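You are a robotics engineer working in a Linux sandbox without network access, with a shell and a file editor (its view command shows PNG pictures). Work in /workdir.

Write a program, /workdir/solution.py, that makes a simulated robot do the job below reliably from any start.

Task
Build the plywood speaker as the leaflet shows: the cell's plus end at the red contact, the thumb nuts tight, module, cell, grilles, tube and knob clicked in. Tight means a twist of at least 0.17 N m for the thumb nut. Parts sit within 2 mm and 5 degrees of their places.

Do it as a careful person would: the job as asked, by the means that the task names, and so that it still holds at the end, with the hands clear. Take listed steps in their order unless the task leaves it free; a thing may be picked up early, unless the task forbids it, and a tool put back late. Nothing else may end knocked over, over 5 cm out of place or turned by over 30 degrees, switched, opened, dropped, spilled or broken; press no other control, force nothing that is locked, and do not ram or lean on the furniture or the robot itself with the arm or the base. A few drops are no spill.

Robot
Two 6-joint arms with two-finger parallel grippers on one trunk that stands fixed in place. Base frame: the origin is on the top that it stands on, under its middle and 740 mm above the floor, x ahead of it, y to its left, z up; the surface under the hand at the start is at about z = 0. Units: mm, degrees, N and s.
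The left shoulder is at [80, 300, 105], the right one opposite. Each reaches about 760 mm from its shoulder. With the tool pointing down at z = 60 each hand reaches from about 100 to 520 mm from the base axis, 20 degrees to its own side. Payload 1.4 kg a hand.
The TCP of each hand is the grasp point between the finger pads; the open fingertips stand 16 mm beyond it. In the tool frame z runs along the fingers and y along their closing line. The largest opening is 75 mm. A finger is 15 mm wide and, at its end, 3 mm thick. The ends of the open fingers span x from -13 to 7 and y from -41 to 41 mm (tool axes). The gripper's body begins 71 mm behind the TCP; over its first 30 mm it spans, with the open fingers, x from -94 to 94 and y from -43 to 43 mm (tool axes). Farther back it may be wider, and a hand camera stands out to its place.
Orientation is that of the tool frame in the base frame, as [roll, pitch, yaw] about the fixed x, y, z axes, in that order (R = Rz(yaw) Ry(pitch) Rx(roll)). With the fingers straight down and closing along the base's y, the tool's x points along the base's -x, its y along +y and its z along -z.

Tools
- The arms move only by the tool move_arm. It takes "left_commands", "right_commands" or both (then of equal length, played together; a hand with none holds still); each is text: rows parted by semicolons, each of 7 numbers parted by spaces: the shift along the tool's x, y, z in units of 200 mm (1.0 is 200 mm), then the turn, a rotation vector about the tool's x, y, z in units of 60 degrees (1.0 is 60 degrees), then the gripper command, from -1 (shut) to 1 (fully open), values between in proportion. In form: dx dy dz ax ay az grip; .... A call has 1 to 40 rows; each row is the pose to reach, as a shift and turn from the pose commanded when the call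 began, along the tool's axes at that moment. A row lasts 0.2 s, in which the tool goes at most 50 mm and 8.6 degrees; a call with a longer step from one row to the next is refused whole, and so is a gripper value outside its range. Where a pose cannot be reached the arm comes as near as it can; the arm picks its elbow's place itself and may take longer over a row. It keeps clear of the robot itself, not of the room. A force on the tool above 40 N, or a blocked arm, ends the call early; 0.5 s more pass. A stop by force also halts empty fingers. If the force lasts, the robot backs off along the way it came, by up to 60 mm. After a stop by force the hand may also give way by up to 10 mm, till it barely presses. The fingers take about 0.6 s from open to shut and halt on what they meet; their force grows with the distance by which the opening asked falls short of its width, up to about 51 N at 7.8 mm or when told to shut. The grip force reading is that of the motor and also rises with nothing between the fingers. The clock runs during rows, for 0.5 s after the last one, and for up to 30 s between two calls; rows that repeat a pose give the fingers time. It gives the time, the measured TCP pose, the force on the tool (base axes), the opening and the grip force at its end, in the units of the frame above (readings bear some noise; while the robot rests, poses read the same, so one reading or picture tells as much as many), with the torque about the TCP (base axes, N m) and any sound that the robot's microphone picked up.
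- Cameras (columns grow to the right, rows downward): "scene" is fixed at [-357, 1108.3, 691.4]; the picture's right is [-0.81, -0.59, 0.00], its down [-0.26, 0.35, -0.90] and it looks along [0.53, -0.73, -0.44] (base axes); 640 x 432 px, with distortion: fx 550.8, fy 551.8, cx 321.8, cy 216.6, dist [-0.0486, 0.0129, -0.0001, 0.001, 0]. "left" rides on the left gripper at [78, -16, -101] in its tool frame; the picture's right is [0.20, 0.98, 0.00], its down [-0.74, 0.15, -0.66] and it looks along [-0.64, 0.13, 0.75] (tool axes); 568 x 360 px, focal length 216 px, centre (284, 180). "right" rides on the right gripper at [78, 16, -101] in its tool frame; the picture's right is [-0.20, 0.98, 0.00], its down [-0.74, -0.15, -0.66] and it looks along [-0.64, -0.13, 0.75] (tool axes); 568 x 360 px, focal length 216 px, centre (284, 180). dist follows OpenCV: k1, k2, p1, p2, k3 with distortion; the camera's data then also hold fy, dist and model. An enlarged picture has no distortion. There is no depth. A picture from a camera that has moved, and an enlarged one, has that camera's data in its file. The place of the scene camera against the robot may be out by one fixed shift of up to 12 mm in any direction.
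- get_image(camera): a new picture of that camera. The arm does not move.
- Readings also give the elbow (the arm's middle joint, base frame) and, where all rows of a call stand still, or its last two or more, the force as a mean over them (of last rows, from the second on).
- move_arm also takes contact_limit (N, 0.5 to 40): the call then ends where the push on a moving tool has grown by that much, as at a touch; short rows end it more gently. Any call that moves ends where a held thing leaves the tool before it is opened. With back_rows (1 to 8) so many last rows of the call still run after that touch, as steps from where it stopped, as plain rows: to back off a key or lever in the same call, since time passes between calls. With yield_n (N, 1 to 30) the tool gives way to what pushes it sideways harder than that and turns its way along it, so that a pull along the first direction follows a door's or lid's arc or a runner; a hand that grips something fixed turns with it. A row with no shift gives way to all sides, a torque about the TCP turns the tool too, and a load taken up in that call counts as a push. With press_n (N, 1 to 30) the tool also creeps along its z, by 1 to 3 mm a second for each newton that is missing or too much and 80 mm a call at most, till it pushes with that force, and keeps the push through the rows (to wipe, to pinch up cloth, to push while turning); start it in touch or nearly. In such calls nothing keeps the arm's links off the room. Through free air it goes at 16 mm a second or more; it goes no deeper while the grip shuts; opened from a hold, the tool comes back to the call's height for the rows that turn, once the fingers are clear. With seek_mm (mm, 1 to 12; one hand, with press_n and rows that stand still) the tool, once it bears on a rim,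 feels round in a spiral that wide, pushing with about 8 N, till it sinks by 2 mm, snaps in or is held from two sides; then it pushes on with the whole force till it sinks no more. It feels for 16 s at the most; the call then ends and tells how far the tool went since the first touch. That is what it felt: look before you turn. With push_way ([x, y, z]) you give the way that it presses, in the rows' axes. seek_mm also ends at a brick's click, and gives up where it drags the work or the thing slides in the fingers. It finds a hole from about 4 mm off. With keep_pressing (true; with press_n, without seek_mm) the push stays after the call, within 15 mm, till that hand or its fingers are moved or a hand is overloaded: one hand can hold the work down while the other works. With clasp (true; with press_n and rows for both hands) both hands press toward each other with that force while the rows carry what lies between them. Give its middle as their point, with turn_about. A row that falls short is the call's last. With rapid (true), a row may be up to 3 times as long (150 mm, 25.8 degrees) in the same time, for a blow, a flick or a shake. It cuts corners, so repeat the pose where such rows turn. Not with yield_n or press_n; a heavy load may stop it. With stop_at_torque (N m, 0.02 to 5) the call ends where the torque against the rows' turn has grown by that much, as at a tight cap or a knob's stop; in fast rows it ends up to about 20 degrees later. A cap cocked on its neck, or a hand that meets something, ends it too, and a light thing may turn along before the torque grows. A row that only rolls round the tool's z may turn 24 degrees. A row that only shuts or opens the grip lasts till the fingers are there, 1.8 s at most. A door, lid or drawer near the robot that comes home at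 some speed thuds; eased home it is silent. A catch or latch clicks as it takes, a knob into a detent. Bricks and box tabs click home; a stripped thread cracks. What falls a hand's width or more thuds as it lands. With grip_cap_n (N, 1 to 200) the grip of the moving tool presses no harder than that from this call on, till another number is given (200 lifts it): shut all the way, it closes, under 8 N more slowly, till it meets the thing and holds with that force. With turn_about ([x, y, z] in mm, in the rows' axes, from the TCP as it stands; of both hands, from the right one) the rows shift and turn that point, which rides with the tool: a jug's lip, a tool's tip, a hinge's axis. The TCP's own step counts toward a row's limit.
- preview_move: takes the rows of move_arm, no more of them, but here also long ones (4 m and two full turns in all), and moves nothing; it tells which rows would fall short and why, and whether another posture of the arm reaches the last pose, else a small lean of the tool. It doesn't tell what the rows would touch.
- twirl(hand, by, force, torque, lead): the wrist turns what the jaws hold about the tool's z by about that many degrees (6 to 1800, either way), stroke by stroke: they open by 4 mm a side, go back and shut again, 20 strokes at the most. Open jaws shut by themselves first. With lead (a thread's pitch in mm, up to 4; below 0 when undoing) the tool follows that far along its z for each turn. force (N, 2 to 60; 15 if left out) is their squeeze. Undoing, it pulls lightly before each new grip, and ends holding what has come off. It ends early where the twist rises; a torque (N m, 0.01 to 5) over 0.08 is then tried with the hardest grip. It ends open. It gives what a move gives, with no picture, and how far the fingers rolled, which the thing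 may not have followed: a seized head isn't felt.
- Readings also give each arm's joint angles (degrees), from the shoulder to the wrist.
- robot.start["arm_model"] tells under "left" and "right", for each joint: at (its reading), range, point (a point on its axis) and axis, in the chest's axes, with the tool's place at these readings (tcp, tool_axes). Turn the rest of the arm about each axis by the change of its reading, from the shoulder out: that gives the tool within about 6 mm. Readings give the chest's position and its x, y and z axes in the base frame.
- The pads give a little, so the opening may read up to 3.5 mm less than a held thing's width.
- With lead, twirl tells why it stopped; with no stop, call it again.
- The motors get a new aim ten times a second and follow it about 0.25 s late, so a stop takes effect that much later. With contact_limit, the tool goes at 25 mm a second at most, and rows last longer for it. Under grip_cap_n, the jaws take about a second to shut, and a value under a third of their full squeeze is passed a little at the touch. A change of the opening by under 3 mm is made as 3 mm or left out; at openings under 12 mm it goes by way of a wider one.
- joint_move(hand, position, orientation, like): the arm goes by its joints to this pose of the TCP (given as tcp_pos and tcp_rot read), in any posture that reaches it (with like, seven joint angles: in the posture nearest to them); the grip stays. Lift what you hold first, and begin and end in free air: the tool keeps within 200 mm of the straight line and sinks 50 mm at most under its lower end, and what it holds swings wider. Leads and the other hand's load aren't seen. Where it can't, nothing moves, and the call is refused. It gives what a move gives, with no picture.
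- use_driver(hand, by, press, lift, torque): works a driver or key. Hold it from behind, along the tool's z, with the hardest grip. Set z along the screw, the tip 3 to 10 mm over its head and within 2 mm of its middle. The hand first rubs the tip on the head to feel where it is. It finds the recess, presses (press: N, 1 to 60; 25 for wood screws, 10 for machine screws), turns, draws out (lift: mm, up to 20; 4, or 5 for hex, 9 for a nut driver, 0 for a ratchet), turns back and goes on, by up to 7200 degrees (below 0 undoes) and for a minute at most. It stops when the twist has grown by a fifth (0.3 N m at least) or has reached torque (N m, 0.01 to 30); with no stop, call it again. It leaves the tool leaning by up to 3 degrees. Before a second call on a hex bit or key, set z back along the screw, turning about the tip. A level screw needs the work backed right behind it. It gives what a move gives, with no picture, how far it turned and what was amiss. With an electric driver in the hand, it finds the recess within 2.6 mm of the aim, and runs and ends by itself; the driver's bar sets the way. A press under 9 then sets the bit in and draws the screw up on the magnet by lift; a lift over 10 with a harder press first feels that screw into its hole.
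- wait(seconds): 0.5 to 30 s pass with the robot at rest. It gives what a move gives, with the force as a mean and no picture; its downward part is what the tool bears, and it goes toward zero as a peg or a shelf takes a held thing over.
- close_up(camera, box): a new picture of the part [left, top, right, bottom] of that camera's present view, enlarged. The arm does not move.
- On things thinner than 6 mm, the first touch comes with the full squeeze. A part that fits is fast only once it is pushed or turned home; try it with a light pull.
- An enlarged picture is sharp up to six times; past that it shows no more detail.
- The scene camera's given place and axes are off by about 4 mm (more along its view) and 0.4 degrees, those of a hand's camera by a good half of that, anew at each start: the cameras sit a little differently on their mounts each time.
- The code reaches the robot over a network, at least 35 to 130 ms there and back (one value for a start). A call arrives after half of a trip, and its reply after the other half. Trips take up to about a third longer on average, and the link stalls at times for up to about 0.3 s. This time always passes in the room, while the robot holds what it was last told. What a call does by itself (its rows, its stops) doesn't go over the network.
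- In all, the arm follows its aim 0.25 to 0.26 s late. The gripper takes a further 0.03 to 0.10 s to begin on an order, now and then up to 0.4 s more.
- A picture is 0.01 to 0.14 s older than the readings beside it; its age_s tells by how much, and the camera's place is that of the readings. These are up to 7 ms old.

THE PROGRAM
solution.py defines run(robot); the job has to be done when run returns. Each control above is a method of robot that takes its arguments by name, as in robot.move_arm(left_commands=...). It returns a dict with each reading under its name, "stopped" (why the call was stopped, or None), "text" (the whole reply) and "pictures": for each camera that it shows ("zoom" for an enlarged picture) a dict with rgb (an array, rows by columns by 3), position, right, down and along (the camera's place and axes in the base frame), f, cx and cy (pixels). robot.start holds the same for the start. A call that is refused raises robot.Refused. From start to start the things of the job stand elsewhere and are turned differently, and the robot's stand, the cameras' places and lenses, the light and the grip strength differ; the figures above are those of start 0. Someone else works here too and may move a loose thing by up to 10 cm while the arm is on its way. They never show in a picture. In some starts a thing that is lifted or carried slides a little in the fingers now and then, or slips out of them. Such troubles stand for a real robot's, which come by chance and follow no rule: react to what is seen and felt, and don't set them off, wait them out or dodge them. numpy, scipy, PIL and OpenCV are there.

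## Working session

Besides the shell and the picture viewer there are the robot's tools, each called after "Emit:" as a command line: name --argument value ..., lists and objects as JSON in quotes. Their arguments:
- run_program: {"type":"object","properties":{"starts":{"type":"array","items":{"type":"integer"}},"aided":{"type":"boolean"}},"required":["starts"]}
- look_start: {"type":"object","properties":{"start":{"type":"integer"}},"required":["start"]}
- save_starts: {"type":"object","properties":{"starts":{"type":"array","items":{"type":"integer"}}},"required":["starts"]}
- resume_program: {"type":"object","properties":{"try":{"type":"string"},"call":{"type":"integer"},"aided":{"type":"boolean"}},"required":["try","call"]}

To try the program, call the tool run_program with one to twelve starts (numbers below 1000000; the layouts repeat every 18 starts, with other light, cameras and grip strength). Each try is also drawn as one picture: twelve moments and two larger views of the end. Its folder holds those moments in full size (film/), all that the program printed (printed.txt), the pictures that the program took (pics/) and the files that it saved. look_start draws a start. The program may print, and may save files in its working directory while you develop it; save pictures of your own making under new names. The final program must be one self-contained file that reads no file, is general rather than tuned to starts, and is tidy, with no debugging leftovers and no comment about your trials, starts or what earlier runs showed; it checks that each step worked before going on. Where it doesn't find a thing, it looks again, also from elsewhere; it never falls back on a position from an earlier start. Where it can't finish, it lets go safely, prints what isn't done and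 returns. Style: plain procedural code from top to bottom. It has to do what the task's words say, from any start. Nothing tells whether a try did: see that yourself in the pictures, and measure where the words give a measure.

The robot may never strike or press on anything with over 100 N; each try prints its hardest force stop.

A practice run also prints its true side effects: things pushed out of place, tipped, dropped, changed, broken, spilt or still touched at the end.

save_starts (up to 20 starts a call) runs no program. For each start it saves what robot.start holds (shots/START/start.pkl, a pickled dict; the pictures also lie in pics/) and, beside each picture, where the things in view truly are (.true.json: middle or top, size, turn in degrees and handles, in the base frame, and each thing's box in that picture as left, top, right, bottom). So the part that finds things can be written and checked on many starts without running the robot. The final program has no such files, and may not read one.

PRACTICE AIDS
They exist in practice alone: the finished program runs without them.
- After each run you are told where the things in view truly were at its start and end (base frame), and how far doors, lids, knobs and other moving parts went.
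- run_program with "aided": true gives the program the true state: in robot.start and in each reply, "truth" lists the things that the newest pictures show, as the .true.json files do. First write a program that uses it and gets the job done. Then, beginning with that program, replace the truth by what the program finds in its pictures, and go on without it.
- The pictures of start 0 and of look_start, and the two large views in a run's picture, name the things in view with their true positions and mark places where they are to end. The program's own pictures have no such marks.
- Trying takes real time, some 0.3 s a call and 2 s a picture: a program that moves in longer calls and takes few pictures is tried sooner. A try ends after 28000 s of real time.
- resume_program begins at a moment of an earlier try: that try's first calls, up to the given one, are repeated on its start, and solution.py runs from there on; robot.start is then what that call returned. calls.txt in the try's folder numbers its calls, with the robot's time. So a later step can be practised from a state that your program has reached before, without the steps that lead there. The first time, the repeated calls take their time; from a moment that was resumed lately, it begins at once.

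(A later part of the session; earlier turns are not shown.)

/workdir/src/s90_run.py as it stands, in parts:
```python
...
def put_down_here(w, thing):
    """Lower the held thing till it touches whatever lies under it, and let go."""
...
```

```bash
cd /workdir
for s in 132 139 141 136 131 127 115 133; do echo "== $s"; grep -E "RISEN|LIFT.*(captive|real)|held_fast|FINAL nut|PRINT|DROP|FOUND nut|NO TOSS" runs/052_start$s/log.txt | grep -v "trouble: dropped" | sed -E 's/ +/ /g; s/ ?\(-?[0-9.]+ -?[0-9.]+ -?[0-9.]+\)$//; s/PRINT trouble://; s/LIFT nut//; s/captive/c/; s/merit //' | cut -c1-70 | tr '\n' ';' ; echo; done; cat runs/052_*/log.txt | grep "LIFT.*free" | awk '{print $(NF-2), $(NF-1)}' | sort | awk '{a[$1]=a[$1]" "$2} END{for(k in a) print k,a[k]}'
```

```text
== 132
[131] PRINT in its place: cell;[176] PRINT in its place: panel;[192] DROP nut;[206] FOUND nut (339.5 -348.9 26.1) tilt 0 0.79;[238] RISEN 8.6;[239]  0.4 c;[245] FINAL nut (-0.17 -0.05 5.17);[245] PRINT in its place: nut;[256] DROP nut;[270] FOUND nut (368.2 -307.4 25.8) tilt 38 0.75;[288]  the fingers do not get to the nut;[332] RISEN 5.4;[333]  0.2 c;[334] RISEN 10.4;[335]  0.4 c;[341] FINAL nut (0.45 0.36 4.99);[341] PRINT in its place: nut;[358] DROP nut;[372] FOUND nut (312.1 -295.6 26.2) tilt 0 0.67;[401] RISEN 6.2;[402]  0.3 c;[408] FINAL nut (0.40 0.02 4.07);[408] PRINT in its place: nut;[420] DROP nut;[432] FOUND nut (326.5 -413.5 25.7) tilt 41 0.76;[507]  -1.6 real;[507] held_fast False;[523] RISEN 7.0;[524]  0.6 c;[525] RISEN 14.4;[526]  0.8 c;[532] FINAL nut (-0.00 -0.00 5.50);[532] PRINT in its place: nut;
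== 139
[110] PRINT in its place: cell;[150] LIFT panel 0.0 real;[150] held_fast False;[170] LIFT panel 0.0 real;[170] held_fast False;[189] LIFT panel 0.0 real;[189] held_fast False;[209] LIFT panel 0.0 real;[209] held_fast False;[230] LIFT panel 0.0 real;[230] held_fast False;[253] LIFT panel 0.0 real;[253] held_fast False;[256]  the panel does not go into its place;[289] LIFT panel 0.0 real;[289] held_fast False;[309] LIFT panel 0.0 real;[309] held_fast False;[328] LIFT panel 0.0 real;[328] held_fast False;[347] LIFT panel 0.0 real;[347] held_fast False;[367] LIFT panel 0.0 real;[367] held_fast False;[390] LIFT panel 0.0 real;[390] held_fast False;[393]  the panel does not go into its place;[398]  the cabinet is not where it was;[437] PRINT in its place: panel;[448] NO TOSS;[471] RISEN 7.7;[472]  0.4 c;[478] FINAL nut (0.15 -0.18 6.71);[478] PRINT in its place: nut;[491] DROP nut;[503] FOUND nut (277.6 -308.3 21.9) tilt 90 0.83;[535] RISEN 8.5;[536]  0.7 c;[537] RISEN 18.1;[538]  1.0 c;[544] FINAL nut (-0.08 0.36 7.97);[544] PRINT in its place: nut;[559] DROP nut;[573] FOUND nut (343.3 -280.9 26.7) tilt 39 0.90;[616] RISEN 3.3;[617]  3.3 c;[623] FINAL nut (-0.37 1.02 6.26);[623] PRINT in its place: nut;[635] DROP nut;[644]  -0.4 real;[644] held_fast False;[644]  out of reach;[663]  the speaker is not where it was;[680] FOUND nut (232.0 -97.6 96.9) tilt 0 0.67;[686] FINAL nut (-1.11 -0.17 6.38);[686] PRINT in its place: nut;
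== 141
[148] PRINT in its place: cell;[196] PRINT in its place: panel;[217] DROP nut;[327]  a nut is not to be found;[360] RISEN 8.2;[361]  1.2 c;[367] FINAL nut (0.24 0.36 5.14);[367] PRINT in its place: nut;[384] DROP nut;[398] FOUND nut (246.9 -292.7 21.8) tilt 90 0.86;[444] RISEN 4.3;[445]  0.6 c;[446] RISEN 13.2;[447]  0.3 c;[453] FINAL nut (0.00 -0.00 5.50);[453] PRINT in its place: nut;[467] DROP nut;[482] FOUND nut (252.8 -141.7 26.1) tilt 0 0.86;[511] RISEN 6.8;[512]  -0.0 c;[518] FINAL nut (0.26 -0.13 4.15);[518] PRINT in its place: nut;[631]  a nut is not to be found;[743]  a nut is not to be found;[855]  a nut is not to be found;[899] PRINT FAILED nut;
== 136
[89]  the fingers do not get to the cell;[103]  the fingers do not get to the cell;[118]  the fingers do not get to the cell;[191] PRINT in its place: cell;[232] PRINT in its place: panel;[246]  the fingers do not get to the nut;[274] DROP nut;[289] FOUND nut (279.1 -240.7 21.8) tilt 90 0.67;[337] RISEN 9.0;[338]  -0.1 c;[344] FINAL nut (-0.00 -0.00 5.50);[344] PRINT in its place: nut;[357]  the fingers do not get to the nut;[383]  the arm cannot get there;[474] RISEN 8.4;[475]  -0.2 c;[476] RISEN 15.7;[477]  0.3 c;[483] FINAL nut (0.00 0.00 5.50);[483] PRINT in its place: nut;[496] DROP nut;[510] FOUND nut (298.3 -302.0 21.8) tilt 90 0.80;[541] RISEN 7.6;[542]  0.4 c;[548] FINAL nut (-0.47 -0.77 5.20);[548] PRINT in its place: nut;[562] DROP nut;[577] FOUND nut (293.3 -208.4 26.1) tilt 0 0.76;[618] RISEN 8.2;[619]  0.3 c;[620] RISEN 15.9;[621]  0.3 c;[627] FINAL nut (0.00 -0.00 5.50);[627] PRINT in its place: nut;
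== 131
[127] PRINT in its place: cell;[143]  the cabinet is not where it was;[184] PRINT in its place: panel;[199] DROP nut;[214] FOUND nut (297.0 -170.1 25.9) tilt 41 0.79;[233]  the fingers do not get to the nut;[296] RISEN 1.7;[297]  1.6 c;[303] FINAL nut (0.12 0.08 4.68);[303] PRINT in its place: nut;[316] DROP nut;[328] FOUND nut (308.2 -234.5 26.0) tilt 0 0.59;[333]  the nut is not where it was;[346] FOUND nut (225.4 -223.5 26.2) tilt 0 0.67;[389]  -0.1 real;[389] held_fast False;[389]  the speaker is not where it was;[424] RISEN 9.2;[425]  1.0 c;[426] RISEN 17.3;[427]  1.1 c;[433] FINAL nut (0.00 -0.00 5.50);[433] PRINT in its place: nut;[446] DROP nut;[459] FOUND nut (283.3 -196.8 26.1) tilt 0 0.61;[483] RISEN 7.9;[484]  0.2 c;[490] FINAL nut (0.09 -0.18 5.04);[490] PRINT in its place: nut;[501]  the nut is not where it was;[513] FOUND nut (307.9 -234.3 26.0) tilt 0 0.61;[532]  the nut is not where it was;[596] FOUND nut (339.3 242.0 26.1) tilt 0 0.74;[609] DROP nut;[625] FOUND nut (256.0 -136.2 24.7) tilt 39 0.77;[675] RISEN 5.7;[676]  0.5 c;[677] RISEN 11.4;[678]  0.6 c;[684] FINAL nut (0.20 0.06 4.48);[684] PRINT in its place: nut;
== 127
[125] FOUND nut (143.6 -262.8 26.1) tilt 0 0.77;[208] PRINT in its place: cell;[246] LIFT panel 0.0 real;[246] held_fast False;[265] LIFT panel 0.0 real;[265] held_fast False;[285] LIFT panel 0.0 real;[285] held_fast False;[303] LIFT panel 0.0 real;[303] held_fast False;[322] LIFT panel 0.0 real;[322] held_fast False;[340] LIFT panel 0.0 real;[340] held_fast False;[343]  the panel does not go into its place;[371] LIFT panel 0.0 real;[371] held_fast False;[389] LIFT panel 0.0 real;[389] held_fast False;[408] LIFT panel 0.0 real;[408] held_fast False;[426] LIFT panel 0.0 real;[426] held_fast False;[445] LIFT panel 0.0 real;[445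] held_fast False;[463] LIFT panel 0.0 real;[463] held_fast False;[466]  the panel does not go into its place;[471]  the cabinet is not where it was;[515] PRINT in its place: panel;[528] DROP nut;[542] FOUND nut (322.4 -343.7 25.8) tilt 40 0.81;[563]  -0.6 real;[563] held_fast False;[563]  the speaker is not where it was;[615] RISEN 7.5;[616]  0.3 c;[622] FINAL nut (0.25 -0.51 5.36);[622] PRINT in its place: nut;[637] DROP nut;[649] FOUND nut (234.6 -302.7 11.0) tilt 180 0.72;[686] RISEN 11.1;[687]  -0.4 c;[688] RISEN 24.2;[689]  -0.1 c;[695] FINAL nut (0.09 -0.03 6.47);[695] PRINT in its place: nut;[712]  stopped in row 15 (right hand): the held thing left the tool; t;[724] FOUND nut (247.3 -221.7 11.0) tilt 180 0.72;[730]  the nut is not where it was;[741] FOUND nut (247.3 -221.9 11.0) tilt 180 0.74;[760]  the nut is not where it was;[835] FOUND nut (242.3 -196.0 25.5) tilt 49 0.65;[839]  the nut is not where it was;[973]  a nut is not to be found;[1004] RISEN 6.3;[1005]  0.6 c;[1011] FINAL nut (-0.19 0.29 5.98);[1011] PRINT in its place: nut;[1022] FOUND nut (248.5 -221.4 11.0) tilt 180 0.67;[1038] DROP nut;[1050] FOUND nut (320.4 -263.9 26.1) tilt 0 0.78;[1084] RISEN 7.6;[1085]  1.1 c;[1086] RISEN 14.5;[1087]  0.7 c;[1093] FINAL nut (0.00 0.00 5.50);[1093] PRINT in its place: nut;
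== 115
[148] PRINT in its place: cell;[209] PRINT in its place: panel;[225] DROP nut;[239] FOUND nut (285.4 -238.4 22.5) tilt 77 0.55;[275] RISEN 7.7;[276]  0.1 c;[282] FINAL nut (-0.00 0.00 5.50);[282] PRINT in its place: nut;[294] DROP nut;[308] FOUND nut (317.2 -225.5 26.3) tilt 0 0.78;[345] RISEN 8.2;[346]  -0.3 c;[347] RISEN 12.9;[348]  -0.3 c;[354] FINAL nut (0.35 0.37 5.39);[354] PRINT in its place: nut;[366] DROP nut;[378] FOUND nut (310.9 -306.0 26.4) tilt 0 0.70;[408] RISEN 8.0;[409]  0.7 c;[415] FINAL nut (-0.33 -0.50 4.71);[415] PRINT in its place: nut;[427] DROP nut;[442] FOUND nut (263.2 -307.7 26.3) tilt 0 0.77;[468] RISEN 6.5;[469]  1.1 c;[470] RISEN 14.5;[471]  1.0 c;[477] FINAL nut (-0.00 -0.00 5.50);[477] PRINT in its place: nut;
== 133
[138] PRINT in its place: cell;[178] PRINT in its place: panel;[191] DROP nut;[205] FOUND nut (324.6 -355.0 26.7) tilt 40 0.80;[243] RISEN 8.2;[244]  0.2 c;[250] FINAL nut (-0.00 -0.00 5.50);[250] PRINT in its place: nut;[266] DROP nut;[280] FOUND nut (249.2 -345.0 22.0) tilt 90 0.87;[334] RISEN 2.9;[335]  2.9 c;[336] RISEN 6.9;[337]  6.4 c;[343] FINAL nut (0.13 0.24 5.60);[343] PRINT in its place: nut;[356] DROP nut;[368] FOUND nut (315.5 -274.9 26.4) tilt 39 0.88;[418] RISEN 6.1;[419]  0.3 c;[425] FINAL nut (0.30 0.12 4.67);[425] PRINT in its place: nut;[438]  the fingers do not get to the nut;[457]  stopped in row 6 (right hand): the held thing left the tool; th;[470] FOUND nut (334.8 -354.2 26.3) tilt 0 0.72;[485] DROP nut;[500] FOUND nut (314.2 -282.9 26.3) tilt 0 0.84;[533] RISEN 7.5;[534]  0.5 c;[535] RISEN 15.1;[536]  1.0 c;[542] FINAL nut (0.00 0.00 5.50);[542] PRINT in its place: nut;
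nut  -0.0 -0.0 -0.1 -0.1 -0.1 -0.1 -0.1 -0.2 -0.3 -0.3 -0.3 -0.4 -2.3 0.0 0.1 0.1 0.1 0.2 0.2 0.2 0.2 0.3 0.3 0.3 0.3 0.3 0.4 0.4 0.5 0.6 0.6 0.7
cell  -0.0 -0.0 -0.0 0.0 0.0 0.1 0.1 0.1
panel  0.0 0.0 0.0 0.0 0.0 0.0 0.0 0.0 0.0 0.0 0.0 0.0 0.0 0.0 0.0 0.0 0.0 0.0 0.0 0.0 0.0 0.0 0.0 0.0 0.0 0.0 0.0 0.0 0.0 0.0 0.0 0.0
```

```bash
cd /workdir; ls; wc -l src/*.py; ls runs | tail -20
```

```text
dev
pics
runs
shots
solution.py
src
start0
v
    22 src/s00_head.py
    70 src/s10_geom.py
   108 src/s20_arm.py
   240 src/s30_fit.py
    94 src/s35_filter.py
   151 src/s40_shapes.py
   151 src/s45_colours.py
   283 src/s50_move.py
   250 src/s60_see.py
   192 src/s65_survey.py
   167 src/s70_plan.py
   313 src/s75_handle.py
    46 src/s77_pass.py
    88 src/s78_search.py
   240 src/s80_fit_in.py
   145 src/s85_nuts.py
   180 src/s90_run.py
  2740 total
049_start99
050_start115
051_start127
051_start128
051_start129
051_start130
051_start131
051_start132
051_start133
051_start136
051_start139
051_start141
052_start115
052_start127
052_start131
052_start132
052_start133
052_start136
052_start139
052_start141
```

```bash
cd /workdir; cat src/s90_run.py src/s85_nuts.py
```

```text
# ---------------------------------------------------------------- the job

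def next_part(w, task):
    """The loose thing of the task's kind that lies nearest to its seat."""
    goal = apply(w.marks["cabinet"].pose, task.seat[:3, 3])
    loose = [thing for thing in w.things if thing.kind == task.kind and not thing.done]
    return min(loose, key=lambda thing: norm(middle_of(w, thing) - goal)) if loose else find_small(w, task.kind, goal)


def fetch(w, task):
    """Get a part into a hand in a way that lets it go into its seat. Returns it, and the seat as it will lie there."""
    cabinet = w.marks["cabinet"]
    for _ in range(8):
        thing, stops = held_thing(w), None
        if thing is None:
            thing = next_part(w, task)
            plan = plan_move(w, thing, [cabinet.pose @ task.seat], task.entry + 4)
            if not take(w, thing, plan):
                continue
            stops = plan.stops
        cost, T = way_to_put(w, thing, [cabinet.pose @ task.seat], task.entry + 4)
        if stops and way_to_put(w, thing, stops, 10)[1] is not None:
            set_down(w, thing, stops)
        elif cost < 25:
            return thing, inv(cabinet.pose) @ T
        elif thing.kind == "partition" and thing.width > 20:
            hand_over(w, thing)
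        else:
            put_aside(w, thing)
    raise Trouble(f"no grip takes the {task.kind} to its place")


def height_in_seat(w, task, thing):
    """How high a thing stands over the task's seat, or None if it does not lie in it."""
    T = inv(w.marks["cabinet"].pose) @ pose_of(w, thing)
    off = T[:3, 3] - task.seat[:3, 3]
    inside = norm(off[:2]) < 4.5 and off[2] < task.proud + 4.5 and angle_between(T[:3, 2], task.seat[:3, 2]) < 10
    return off[2] if inside and thing.kind == task.kind and thing.frame not in SIDE else None


def held_square(w, thing):
    """Whether the fingers stand upright over the thing's middle, so that a hard push does not tip it."""
    T = true_tool(w.arms[thing.frame])
    return angle_between(T[:3, 2], [0, 0, -1]) < 17 and norm((middle_of(w, thing) - apply(T, [0, 0, 11]))[:2]) < 10


def put_in(w, task):
    """Fetch a part, put it into its seat and let go. A nut that its stud has caught is never pulled away."""
    thing, seat = fetch(w, task)
    hand = thing.frame
    try:
        lead_in(w, thing, task, seat)
    except Trouble:
        if thing.kind != "nut" or slipped(w.arms[hand]) or not held_fast(w, hand):
            raise
    if thing.kind != "nut":
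        push_home(w, hand, task, 54 if held_square(w, thing) else 12)
    task.thing, thing.shunned, thing.seat = thing, [], seat
    let_go(w, hand, "cabinet")
    if thing.kind == "nut":
        thing.pose = shift(z=task.proud) @ seat
    if thing.kind != "panel":
        sight(w, hand, thing, 2)


def install(w, task):
    """Put one part in its place and make it fast; after a trouble this goes on where it was."""
    if task.thing is None:
        task.thing = next((thing for thing in w.things if height_in_seat(w, task, thing) is not None), None)
    if task.thing is None:
        put_in(w, task)
    if task.kind == "panel":
        close_cabinet(w)
        return
    for _ in range(4):
        height = height_in_seat(w, task, task.thing)
        if clicked(w, task):
            return
        if height is None:
            task.thing = None
            raise Trouble(f"the {task.kind} does not sit in its place")
        if task.kind == "nut":
            screw_down(w, task)
            return
        if task.press is None and height < 1.6:
            return
        press_on(w, task)
    raise Trouble(f"the {task.kind} does not go home")


def clear_hands(w):
    """Lift the hands off the work. Returns a thing that has slipped from the fingers, if any."""
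    lost = None
    for hand, arm in w.arms.items():
        if arm.held and slipped(arm):
            lost, arm.held = arm.held, None
            T, level = pose_of(w, lost), w.marks["board"].pose[2, 3] + rests_of(lost.kind)[0][1]
            set_pose(w, lost, pose(rz(heading(T[:3, 0])), [*T[:2, 3], level]), "base" if lost.kind in LANDMARKS else "board")
        arm.bearing = False
        if true_tool(arm)[2, 3] < 135:
            relax(w, hand)
            if arm.held is None and arm.grip < -0.99 and arm.gap > 2:
                open_to(w, hand, arm.gap + 14)
            rise(w, hand, min(50, 140 - true_tool(arm)[2, 3]))
    return lost


def persist(w, step, *arguments):
    """Do a step; after a trouble lift the hands, find what is missing and try again."""
    missing = []
    for attempt in range(14):
        try:
            if attempt:
                missing += filter(None, [clear_hands(w)])
            while missing:
                find_again(w, missing.pop())
            step(w, *arguments)
            return
        except Exception as trouble:
            print("trouble:", trouble)
            if isinstance(trouble, Gone):
                missing.append(trouble.thing)
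                for task in arguments:
                    task.thing = None if task.thing is trouble.thing else task.thing
    raise Trouble("too many troubles")


def find_the_rest(w):
    """Look for what the survey has missed; what stays hidden is looked for again when its turn comes."""
    for kind in SMALL_KINDS:
        for _ in range(KINDS[kind][0] - sum(thing.kind == kind for thing in w.things)):
            hunches = [thing for thing in w.hunches if thing.kind == kind and not overlaps(w, thing)]
            try:
                find_small(w, kind, middle_of(w, (hunches + [w.marks["board"]])[0]))
            except Trouble as trouble:
                print("trouble:", trouble)


def put_down_here(w, thing):
    """Lower the held thing till it touches whatever lies under it, and let go."""
    hand, arm = thing.frame, w.arms[thing.frame]
    height = max(corners_of(thing, pose_of(w, thing))[:, 2].min() - w.marks["board"].pose[2, 3], 0)
    path = [joints_for(arm, shift(z=-height * part) @ true_tool(arm)) for part in eased(int(height / 5) + 3)]
    follow(w, hand, path, contact_limit=8)
    let_go(w, hand, "base")


def leave(w):
    """Put down what is still held and take both hands away."""
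    for put_down in (put_aside, put_aside, put_down_here, put_down_here):
        try:
            clear_hands(w)
            if held_thing(w):
                put_down(w, held_thing(w))
            for hand in SIDE:
                park(w, hand)
            return
        except Exception as trouble:
            print("trouble:", trouble)
    print("Not done: taking the hands clear")


def build(w, jobs):
    try:
        if not w.surveyed:
            persist(w, survey)
            find_the_rest(w)
            persist(w, place_cabinet)
        while jobs:
            w.task, jobs[0].clicks = jobs[0], w.clicks
            persist(w, install, jobs[0])
            print("in its place:", jobs[0].kind)
            jobs.pop(0).thing.done = True
    except Trouble as trouble:
        print(f"Stopped: {trouble}. Not done:", ", ".join(task.kind for task in jobs))
    leave(w)


def run(robot):
    build(new_world(robot), list_jobs())
# ---------------------------------------------------------------- screwing the nuts down

PITCH, TIGHT, HOLD = 0.8, 0.17, 18


def turned(axis, T, angle):
    """Tool pose T turned clockwise, as seen from above, about the z axis of a pose."""
    return axis @ pose(rz(-angle)) @ inv(axis) @ T


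def turn_margin(arm, T):
    q = joints_for(arm, T)
    return min(room(q) - 1.5, 105 - abs(q[5]), own_gap(arm.hand, q, hand_points(40)) - 8)


def free_turn(arm, axis, T, way):
    """How far the tool can turn from pose T about the axis, clockwise (1) or back (-1)."""
    angle, before = 0, turn_margin(arm, T)
    while angle < 220:
        margin = turn_margin(arm, turned(axis, T, way * (angle + 5)))
        if margin < min(before, 0):
            break
        angle, before = angle + 5, margin
    return angle


def sweep(w, hand, axis, T, angle, pace, drop=0.0, force=0.0, **options):
    """Turn the tool from pose T about the axis, following a thread down by drop and bearing on it."""
    arm = w.arms[hand]
    path = [joints_for(arm, shift(z=-drop * part) @ turned(axis, T, angle * part)) for part in eased(int(abs(angle) / pace) + 3)]
    return follow(w, hand, path, pressing(arm, force), **options)


def nut_axis(w, nut):
    return pose(w.marks["cabinet"].pose[:3, :3], pose_of(w, nut)[:3, 3])


def turning_grips(w, hand, nut):
    """Tool poses, in the nut's frame, that lie in about the longest stroke that the hand can make."""
    arm, axis, strokes = w.arms[hand], nut_axis(w, nut), []
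    for yaw in range(0, 360, 30):
        T = tool(axis[:3, 3] + [0, 0, 5], yaw)
        if turn_margin(arm, T) > 0:
            strokes.append((free_turn(arm, axis, T, 1) + free_turn(arm, axis, T, -1), inv(pose_of(w, nut)) @ T))
    if not strokes:
        raise Trouble("the hand cannot turn the nut")
    longest = max(angle for angle, _ in strokes)
    return np.array([T for angle, T in strokes if angle > longest - 15])


def hold_down(w, hand, end):
    """Bear with shut fingers on one end of the speaker, so that it cannot turn with a nut."""
    arm, cabinet = w.arms[hand], w.marks["cabinet"]
    poses = [cabinet.pose @ tool((120 * end, 0, 21), yaw) for yaw in (90, 270, 75, 105, 255, 285)]
    _, T = best_pose(arm, obstacles(w, [cabinet]), np.array(poses), 0, 15)
    if T is None:
        raise Trouble("the hand cannot hold the speaker down")
    relation, arm.grip = inv(cabinet.pose) @ T, -1.0
    reach(w, hand, raised(arm, joints_for(arm, T), 25))
    if "cabinet" not in look(w, hand):
        raise Gone(cabinet)
    straight(w, hand, shift(z=3) @ cabinet.pose @ relation)
    settle(w, hand, shift(z=3) @ cabinet.pose @ relation, 1.5, (0, 0, 16), (0.3, 0.3, 0.1))
    dip(w, hand, 5)
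    push(w, hand, HOLD)
    arm.bearing = True


def keep_holding(w, hand):
    if w.reading[hand + "_ft_force"][2] < HOLD / 3:
        resync(w, hand)
        push(w, hand, HOLD)


def regrip(w, hand, nut, way=1):
    """Open the fingers, wind them up for a stroke this way, and grip the nut again where it is seen."""
    arm = w.arms[hand]
    open_to(w, hand, 42)
    if not arm.sure:
        resync(w, hand)
    axis, T = nut_axis(w, nut), true_tool(arm)
    sweep(w, hand, axis, T, -way * free_turn(arm, axis, T, -way), 20, rapid=True)
    loosen(w, "cabinet", [1, 1, 0, 0, 0, 0.5])
    sight_in_seat(w, hand, nut, 1.5)
    T = tool(pose_of(w, nut)[:3, 3] + [0, 0, 5], heading(-true_tool(arm)[:3, 0]))
    settle(w, hand, T, 0.7, (0, 0, 10), (0.3, 0.3, 0.02))
    open_to(w, hand, 0)
    if abs(arm.gap - 20.7) > 2.5:
        raise Trouble("the fingers missed the nut")


def stroke(w, hand, nut, way, pace=7.5, **options):
    """Turn the gripped nut as far as the arm can. Returns whether the twist rose."""
    arm = w.arms[hand]
    axis, T = nut_axis(w, nut), true_tool(arm)
    angle = way * free_turn(arm, axis, T, way)
    return bool(sweep(w, hand, axis, T, angle, pace, angle * PITCH / 360, 2, rapid=pace > 8, **options))


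def twist_on(w, hand):
    """The clockwise twist that the hand holds (N m): the lower of the reading and of what the wrist's lag shows."""
    arm = w.arms[hand]
    lag = SIDE[hand] * (arm.q - arm.aim)[5] - DRAG[0, 5]
    return min(w.reading[hand + "_moment"][2], math.degrees(lag * STIFFNESS[5]) / 1000)


def tighten(w, hand, nut):
    """Turn the gripped nut on in small steps, till it holds well over the twist asked. Returns the twist reached."""
    arm = w.arms[hand]
    axis, T, twists = nut_axis(w, nut), true_tool(arm), [0.0] * 3
    for angle in range(8, min(free_turn(arm, axis, T, 1), 160), 8):
        step = joints_for(arm, turned(axis, T, angle)) - arm.q
        send(w, hand, [at_rest(arm, arm.q) + led_by(arm, step) + pressing(arm, 3)] * 3)
        twists.append(twist_on(w, hand))
        if np.mean(twists[-3:]) > 1.85 * TIGHT or min(twists[-2:]) > 2.2 * TIGHT or angle > 40 and max(twists) < 0.1:
            break
    relax(w, hand)
    return np.mean(sorted(twists)[-2:])


def screw_down(w, task):
    """Turn the nut that sits on its stud down and tight with the nearer hand, while the other holds the speaker."""
    nut = task.thing
    hand = "left" if pose_of(w, nut)[1, 3] > w.marks["cabinet"].pose[1, 3] else "right"
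    hold_down(w, OTHER[hand], -np.sign(task.seat[0, 3]))
    _, T = hover_over(w, nut, turning_grips(w, hand, nut), 38, hands=[hand])
    straight(w, hand, T)
    heights, stiff = [], False
    for _ in range(30):
        regrip(w, hand, nut)
        keep_holding(w, OTHER[hand])
        heights.append(misfit(w, nut, task.seat, (0, 0, 0))[2])
        if heights[-1] < -3.2:
            nut.pose, nut.seat, task.thing = nut.pose @ BORES["nut"][0], None, None
            raise Trouble("the nut sits upside down")
        if stiff and tighten(w, hand, nut) > 1.6 * TIGHT:
            if min(heights[-3:]) < 2.5:
                clear_hands(w)
                return
            regrip(w, hand, nut, -1)
            stroke(w, hand, nut, -1)
            raise Trouble("the nut jams before it is down")
        far = min(heights) > 1.8 and not stiff
        stiff = stroke(w, hand, nut, 1, 17 if far else 7.5, stop_at_torque=0.25 if far else 0.15)
    raise Trouble("the nut does not get tight")
```

```bash
cd /workdir; cat src/s75_handle.py
```

```text
# ---------------------------------------------------------------- taking things and setting them down

def corners_of(thing, T):
    return apply(T, np.vstack(SHAPES[thing.kind]["corners"]))


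def held_thing(w):
    return next((arm.held for arm in w.arms.values() if arm.held), None)


def slipped(arm):
    """Whether the fingers' opening shows that what they held has left them."""
    return abs(arm.gap - arm.held.width) > min(4.5, 0.6 * arm.held.width)


def look(w, hand):
    """Learn from a wide picture where the hand is against the landmarks. Returns those that it confirms."""
    pic = take_picture(w, hand)
    return [name for name in standing_marks(w) if track(w, pic, name)]


def rests_at(w, kind, place):
    """The tilts at which such a thing can rest at this place, each with the height that it has then."""
    rests = [(tilt, height + ground_height(w, place[None, :2], tilt)[0]) for tilt, height in rests_of(kind)]
    return [rest for rest in rests if np.isfinite(rest[1])]


def at_ease(w, thing, T):
    """Pose T with the tilt of the nearest way in which such a thing rests, and its height if it is near that."""
    slope = angle_between(T[:3, 2], [0, 0, 1])
    tilt, height = min(rests_at(w, thing.kind, T[:3, 3]), key=lambda rest: abs(rest[0] - slope) + 0.3 * abs(T[2, 3] - rest[1]))
    middle = bounds(SHAPES[thing.kind])[0]
    R = turn_onto(T[:3, 2], (rz(heading(T[:3, 2])) @ ry(tilt))[:, 2]) @ T[:3, :3]
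    T = pose(R, apply(T, middle) - R @ middle)
    drop = T[2, 3] - height
    return shift(z=-drop) @ T if drop < 4.5 else T


def in_line(w, thing, T):
    """Pose T moved into line with the thing's seat, at the height that it has."""
    seat = w.marks["cabinet"].pose @ thing.seat
    seat = seat @ pose(rz(heading((inv(seat) @ T)[:3, 0]))) if thing.kind in ROUND else seat
    return shift(z=T[2, 3] - seat[2, 3]) @ seat


def wrong_way_up(w, pic, thing, T):
    """Whether a nut's or knob's bore, or in doubt what was known before, speaks against its way up at pose T."""
    if thing.kind not in BORES or abs(T[2, 2]) < 0.95:
        return False
    over, *rings = BORES[thing.kind]
    upright, shades = inv(pic["camera"]) @ (T if T[2, 2] > 0 else T @ over), pic["rgb"].mean(2)
    light, bore = (np.median(look_up(pic, shades, apply(upright, [rz(a) @ [radius, 0, z] for a in range(0, 360, 10)])))
                   for z, radius in rings)
    upturned = 0 <= bore < light * (1.33 if pose_of(w, thing)[2, 2] < -0.9 else 0.75)
    return upturned == (T[2, 2] > 0)


def best_rest(w, pic, thing, T):
    """Of all the ways in which a round thing may rest where it is seen, the one that the picture bears out best."""
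    eye, centre, poses = pic["camera"][:3, 3], bounds(SHAPES[thing.kind])[0], [T]
    middle = apply(T, centre)
    for tilt, height in rests_at(w, thing.kind, middle):
        level = height + (ry(tilt) @ centre)[2]
        place = eye + (middle - eye) * (level - eye[2]) / (middle[2] - eye[2])
        poses += [pose(tipped(thing.kind, yaw, tilt), place) @ shift(*-centre) for yaw in range(0, 360 if tilt % 180 else 1, 30)]
    fits = [fit_thing(w, pic, thing, U, spread_for(U, [3, 3, 0.7, 1, 1, 10])) for U in poses]
    best = max(fits, key=lambda found: (support(found) + 2 * found["pose"][2, 2]) * found["colour"])["pose"]
    if wrong_way_up(w, pic, thing, best):
        return min((found["pose"] for found in fits), key=lambda U: U[2, 2] * best[2, 2])
    return best


def sight(w, hand, thing, doubt):
    """Measure a thing that lies within about doubt mm of where it is expected. Returns how sure that is, or 0."""
    seen = look(w, hand)
    if thing.kind in LANDMARKS:
        return float(thing.kind in seen)
    pic = zoom_on(w, hand, corners_of(thing, pose_of(w, thing)), 6 + 2 * doubt)
    if pic is None:
        return 0.0
    if thing.frame == "cabinet":
        track(w, pic, "cabinet")
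    T = pose_of(w, thing)
    free = fit_thing(w, pic, thing, T, spread_for(T, [doubt, doubt, 2, 4, 4, 1.5 * doubt]))
    doubtful = merit_of(free) < (0.5 if thing.home is None else 1) or wrong_way_up(w, pic, thing, free["pose"])
    if thing.kind in SWAY and thing.frame == "board" and doubtful and merit_of(free) > 0.15:
        T = best_rest(w, pic, thing, free["pose"])
        free = fit_thing(w, pic, thing, T, spread_for(T, [2, 2, 2, 4, 4, 4]))
    if thing.seat is None:
        T, sigmas = at_ease(w, thing, free["pose"]), [2.5, 2.5, 0.5 if thing.frame == "board" else 2, 0.5, 0.5, 2]
    else:
        T, sigmas = in_line(w, thing, free["pose"]), [0.4, 0.4, 3, 0.7, 0.7, 0.7]
    level = fit_thing(w, pic, thing, T, spread_for(T, sigmas))
    sunk = thing.seat is None and free["pose"][2, 3] < T[2, 3] - 1.5
    found = level if level["share"] > free["share"] - 0.13 - 0.15 * sunk * (level["share"] > 0.45) and level["strain"] < 4 else free
    if thing.kind == "cell" and thing.seat is None:
        T = found["pose"] @ pose(rx(180), (0, 0, -1.8))
        found = max(found, fit_thing(w, pic, thing, T, spread_for(T, [2, 2, 0.5, 0.5, 0.5, 1])), key=lambda end: end["colour"])
    despite_glare = {"knob": max(found["colour"], 0.65), "nut": math.sqrt(found["colour"])}
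    merit = merit_of(dict(found, strain=free["strain"], colour=despite_glare.get(thing.kind, found["colour"])))
    if merit < 0.33 or found["count"] < 20:
        return 0.0
    set_pose(w, thing, found["pose"], thing.frame)
    return merit


def measure_held(w, hand, pic=None):
    """See how the thing sits in the fingers: as it was taken, slid down, or else shifted and turned in any way."""
    arm, thing = w.arms[hand], w.arms[hand].held
    if slipped(arm):
        raise Trouble(f"the {thing.kind} has slipped from the fingers")
    pic = pic or zoom_on(w, hand, corners_of(thing, pose_of(w, thing)), 10)
    T, fits = true_tool(arm), []
    down = np.r_[-T[2, :3] * [1, 0, 1] @ thing.anchor[:3, :3], 0, 0, 0]
    for slide, sigmas, penalty, enough in ((0, [thing.play, 0.5, 0.5, 0.5, 0.8, 0.8], 0, 0.72),
                                           (4, [thing.play, 0.5, 0.5, 0.5, 2, 0.8], 0.04, 0.7),
                                           (0, [4, 0.7, 3, 1.5, 7, 3], 0.09, 0.55), (0, [8, 1, 6, 3, 18, 5], 0.16, 0)):
        spread = spread_for(thing.anchor, sigmas) + np.outer(down, down) * 0.4 * slide ** 2
        found = fit_thing(w, pic, thing, T @ thing.anchor @ shift(*down[:3] * slide), spread)
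        fits.append((found["share"] - penalty - min(0.008 * found["strain"] ** 2, 0.2), found))
        if found["share"] > enough and found["strain"] < 2.3 + 1.7 * (len(fits) > 1):
            break
    found = max(fits, key=lambda entry: entry[0])[1]
    if found["share"] < 0.4:
        raise Trouble(f"the {thing.kind} is not seen in the fingers")
    thing.pose = inv(T) @ found["pose"]
    if found is not fits[0][1]:
        thing.anchor = thing.pose
    elif thing.play > 0.6:
        thing.anchor = shift(x=thing.pose[0, 3] - thing.anchor[0, 3]) @ thing.anchor
    thing.play = 0.6


def widest_opening(w, thing, T, width):
    """The widest useful opening at which the fingers still stay clear of what stands beside the thing."""
    solids = obstacles(w, [thing])
    gaps = [min(width + more, 75) for more in (18, 13, 9, 6)]
    free = [clearances(solids, T[None], hand_points(gap), 2.5, 0.01)[0] for gap in gaps]
    return gaps[int(np.argmax(np.array(free) > max(free) - 0.3))]


def share_in_view(w, arm, thing, T):
    """How much of what the camera could show of a thing it would show with the tool at pose T."""
    pic = {"camera": T @ camera_mount(arm), "f": 216, "cx": 284, "cy": 180, "rgb": np.empty((360, 568)),
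           "fingers": (fingers_shape(75), inv(camera_mount(arm)), 0.8)}
    shape, seen = SHAPES[thing.kind], inv(pic["camera"]) @ pose_of(w, thing)
    shown = visible_edges(pic, shape, seen, blockers(w, pic, shape, seen, thing)[1:])[0]
    return len(shown) / max(len(visible_edges(dict(pic, f=20), shape, seen)[0]), 1)


def vantage(w, arm, thing, q):
    """Joint angles near q from which the camera sees the thing past what stands beside it."""
    T, solids, choices = true_tool(arm, q), obstacles(w), []
    for x, y, z in ((0, 0, 0), (-25, 0, 10), (-50, 0, 25), (0, 40, 25), (0, -40, 25), (-30, 40, 45), (-30, -40, 45)):
        U = shift(z=z) @ T @ shift(x, y)
        joints = joints_for(arm, U)
        free = min(clearances(solids, U[None], hand_points(75))[0], own_gap(arm.hand, joints, hand_points(75)))
        if not choices or room(joints) > 2 and free > 6:
            choices.append((min(share_in_view(w, arm, thing, U), 0.8) - 0.01 * len(choices), joints))
    return q if thing.kind in LANDMARKS else max(choices, key=lambda choice: choice[0])[1]


def take(w, thing, plan):
    """Look at the thing from above, grip it as planned and lift it. False: it lies elsewhere than planned."""
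    hand, arm = plan.hand, w.arms[plan.hand]
    thing.misses += 1
    if thing.misses > 4 and thing.kind not in LANDMARKS:
        raise Gone(thing)
    planned = pose_of(w, thing)
    relation = inv(planned) @ plan.tool
    height = corners_of(thing, planned)[:, 2].max() - apply(plan.tool, [0, 0, 16])[2]
    arm.grip = widest_opening(w, thing, plan.tool, 23 if thing.kind == "module" else plan.grip.width) / 37.5 - 1
    above = raised(arm, joints_for(arm, plan.tool), height + 18)
    reach(w, hand, vantage(w, arm, thing, above))
    for lift, doubt, tolerance in ((min(height + 3, 16), 5, 1.5), (0, 1.5, 0.8)):
        in_view = lift or thing.kind in LANDMARKS or share_in_view(w, arm, thing, true_tool(arm)) > 0.6
        if in_view and not sight(w, hand, thing, doubt):
            thing.shunned.append(arm.q)
            raise Gone(thing)
        T = pose_of(w, thing) @ relation
        if norm(to_vector(inv(plan.tool) @ T)) > 18:
            return False
        if lift and norm(true_tool(arm)[:2, 3] - T[:2, 3]) > 20:
            travel(w, hand, raised(arm, joints_for(arm, T), height + 18))
        straight(w, hand, shift(z=lift) @ T)
        arrived = settle(w, hand, shift(z=lift) @ T, tolerance)
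    if not arrived and norm(to_vector(inv(T) @ true_tool(arm))[:3] * [0.6, 0.6, 1]) > 2.5:
        thing.shunned.append(arm.q)
        raise Trouble(f"the fingers do not get to the {thing.kind}")
    shut_on(w, hand, thing, relation, plan.grip.width)
    if thing.kind in LANDMARKS:
        loosen(w, thing.kind, [3, 3, 1.5, 1, 1, 1.5], forget=True)
    rise(w, hand, 24)
    measure_held(w, hand)
    return True


def shut_on(w, hand, thing, grip, width):
    """Shut the fingers on a thing of this width; grip is the tool's planned pose in the thing's frame."""
    arm = w.arms[hand]
    held = inv(true_tool(arm)) @ pose_of(w, thing)
    open_to(w, hand, 0)
    if abs(arm.gap - width + 1) > min(3.5, 0.5 * width):
        thing.shunned.append(arm.q)
        raise Trouble(f"the fingers missed the {thing.kind}")
    arm.held, thing.frame, thing.width, thing.play = thing, hand, arm.gap, 1.0
    thing.seat, thing.home, thing.misses = None, None, 0
    thing.pose = thing.anchor = centred(held, inv(grip))


def centred(before, planned):
    """How a thing sits once the pads have shut on it: they leave it only its shift and turn in their plane."""
    move = to_vector(before @ inv(planned) @ shift(z=10))
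    return from_vector(move * [1, 0, 1, 0, 1, 0]) @ shift(z=-10) @ planned


def pressing(arm, force):
    """What the joints' aims must lead by for the tool to push straight down with this force."""
    return jacobian(arm.hand, arm.q)[2] * -force / STIFFNESS


def dip(w, hand, distance):
    """Lower the tool a few mm by the shoulder alone, so that the wrist's friction keeps its aim."""
    arm = w.arms[hand]
    step = np.eye(6)[1] * (distance / -jacobian(hand, arm.q)[2, 1] + arm.drag[:, 1].mean())
    return send(w, hand, [at_rest(arm, arm.q) + step * part for part in (0.5, 0.75, 1, 1)])


def relax(w, hand):
    """Take all push off the tool."""
    arm = w.arms[hand]
    send(w, hand, [at_rest(arm, arm.q)] * 2)


def let_go(w, hand, frame):
    """Open the fingers a little and rise off the thing, which now belongs to the given frame."""
    arm, thing = w.arms[hand], w.arms[hand].held
    relax(w, hand)
    set_pose(w, thing, pose_of(w, thing), frame)
    arm.held = None
    open_to(w, hand, max(widest_opening(w, thing, true_tool(arm), thing.width + 1), 13))
    rise(w, hand, corners_of(thing, pose_of(w, thing))[:, 2].max() - apply(true_tool(arm), [0, 0, 16])[2] + 14)


def set_down(w, thing, stops):
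    """Put the held thing on the mat at one of these poses."""
    hand, arm = thing.frame, w.arms[thing.frame]
    _, T = way_to_put(w, thing, stops, 10)
    if T is None:
        raise Trouble(f"the {thing.kind} cannot be set down as it is held")
    on_board = inv(w.marks["board"].pose) @ T
    reach(w, hand, raised(arm, joints_for(arm, T @ inv(thing.pose)), 18))
    look(w, hand)
    measure_held(w, hand)
    goal = shift(z=2) @ w.marks["board"].pose @ on_board @ inv(thing.pose)
    straight(w, hand, goal)
    settle(w, hand, goal, 2.0)
    dip(w, hand, 5)
    let_go(w, hand, "base" if thing.kind in LANDMARKS else "board")
    if thing.kind not in LANDMARKS:
        T = pose_of(w, thing)
        set_pose(w, thing, pose(turn_onto(T[:3, 2], stops[0][:3, 2] * [1, 1, 1]) @ T[:3, :3], [*T[:2, 3], stops[0][2, 3]]), "board")
    sight(w, hand, thing, 5)


def put_aside(w, thing):
    """Set the held thing down on the nearest free spot: in a way in which it rests, or else as it is held."""
    here, depth = pose_of(w, thing)[:3, 3], carried_points(w.arms[thing.frame])[:, 2].max()
    for as_held, rest in itertools.product((False, True), mat_rests(thing.kind)):
        for stop in itertools.islice(resting_places(w, thing, here, rest), 40):
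            spot = np.r_[stop[:2, 3], w.marks["board"].pose[2, 3] + depth + 1]
            stops = [stop] + [tool(spot, yaw) @ thing.pose for yaw in range(0, 360, 45)] if as_held else swayed(thing.kind, stop)
            if way_to_put(w, thing, stops, 10)[0] < 12 + 12 * as_held:
                set_down(w, thing, stops)
                return
    raise Trouble(f"there is no place to set the {thing.kind} down")


def cabinet_place(w, ignored=()):
    """Where both hands can work on the cabinet: along the board's near edge, near the robot's middle."""
    cabinet, board = w.marks["cabinet"], w.marks["board"].pose
    solids = obstacles(w, [cabinet, *ignored])
    places = [board @ pose(rz(-90), (-100, y, 60)) for y in range(-45, 61, 5)]
    return min(places, key=lambda T: abs(T[1, 3] - 10) + 30 * max(12 - free_gap(solids, "cabinet", T), 0))


def make_room(w):
    """Move the nuts that keep the cabinet so far to one side that its far studs would be hard to reach."""
    nuts = [thing for thing in w.things if thing.kind == "nut"]
    goal = cabinet_place(w, nuts)
    for nut in nuts:
        here = middle_of(w, nut)
        if (np.abs(apply(inv(goal), here)[:2]) < [160, 77]).all() and abs(cabinet_place(w)[1, 3]) > max(95, abs(goal[1, 3]) + 10):
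            stop = next(T for T in resting_places(w, nut, here, mat_rests("nut")[0]) if T[0, 3] > goal[0, 3] + 85)
            plan = plan_move(w, nut, [stop], 10)
            if not take(w, nut, plan):
                raise Trouble("the nut lies elsewhere than it seemed")
            set_down(w, nut, plan.stops or swayed("nut", stop))


def place_cabinet(w):
    cabinet = w.marks["cabinet"]
    if held_thing(w):
        put_aside(w, held_thing(w))
    make_room(w)
    for _ in range(4):
        goal = cabinet_place(w)
        off = to_vector(inv(goal) @ cabinet.pose)
        if abs(off[0]) < 20 and -6 < off[1] < 12 and norm(off[3:5]) < 1.5 and abs(off[5]) < 4:
            return
        plan = plan_move(w, cabinet, [goal], 15)
        if take(w, cabinet, plan):
            set_down(w, cabinet, plan.stops or [goal])
```

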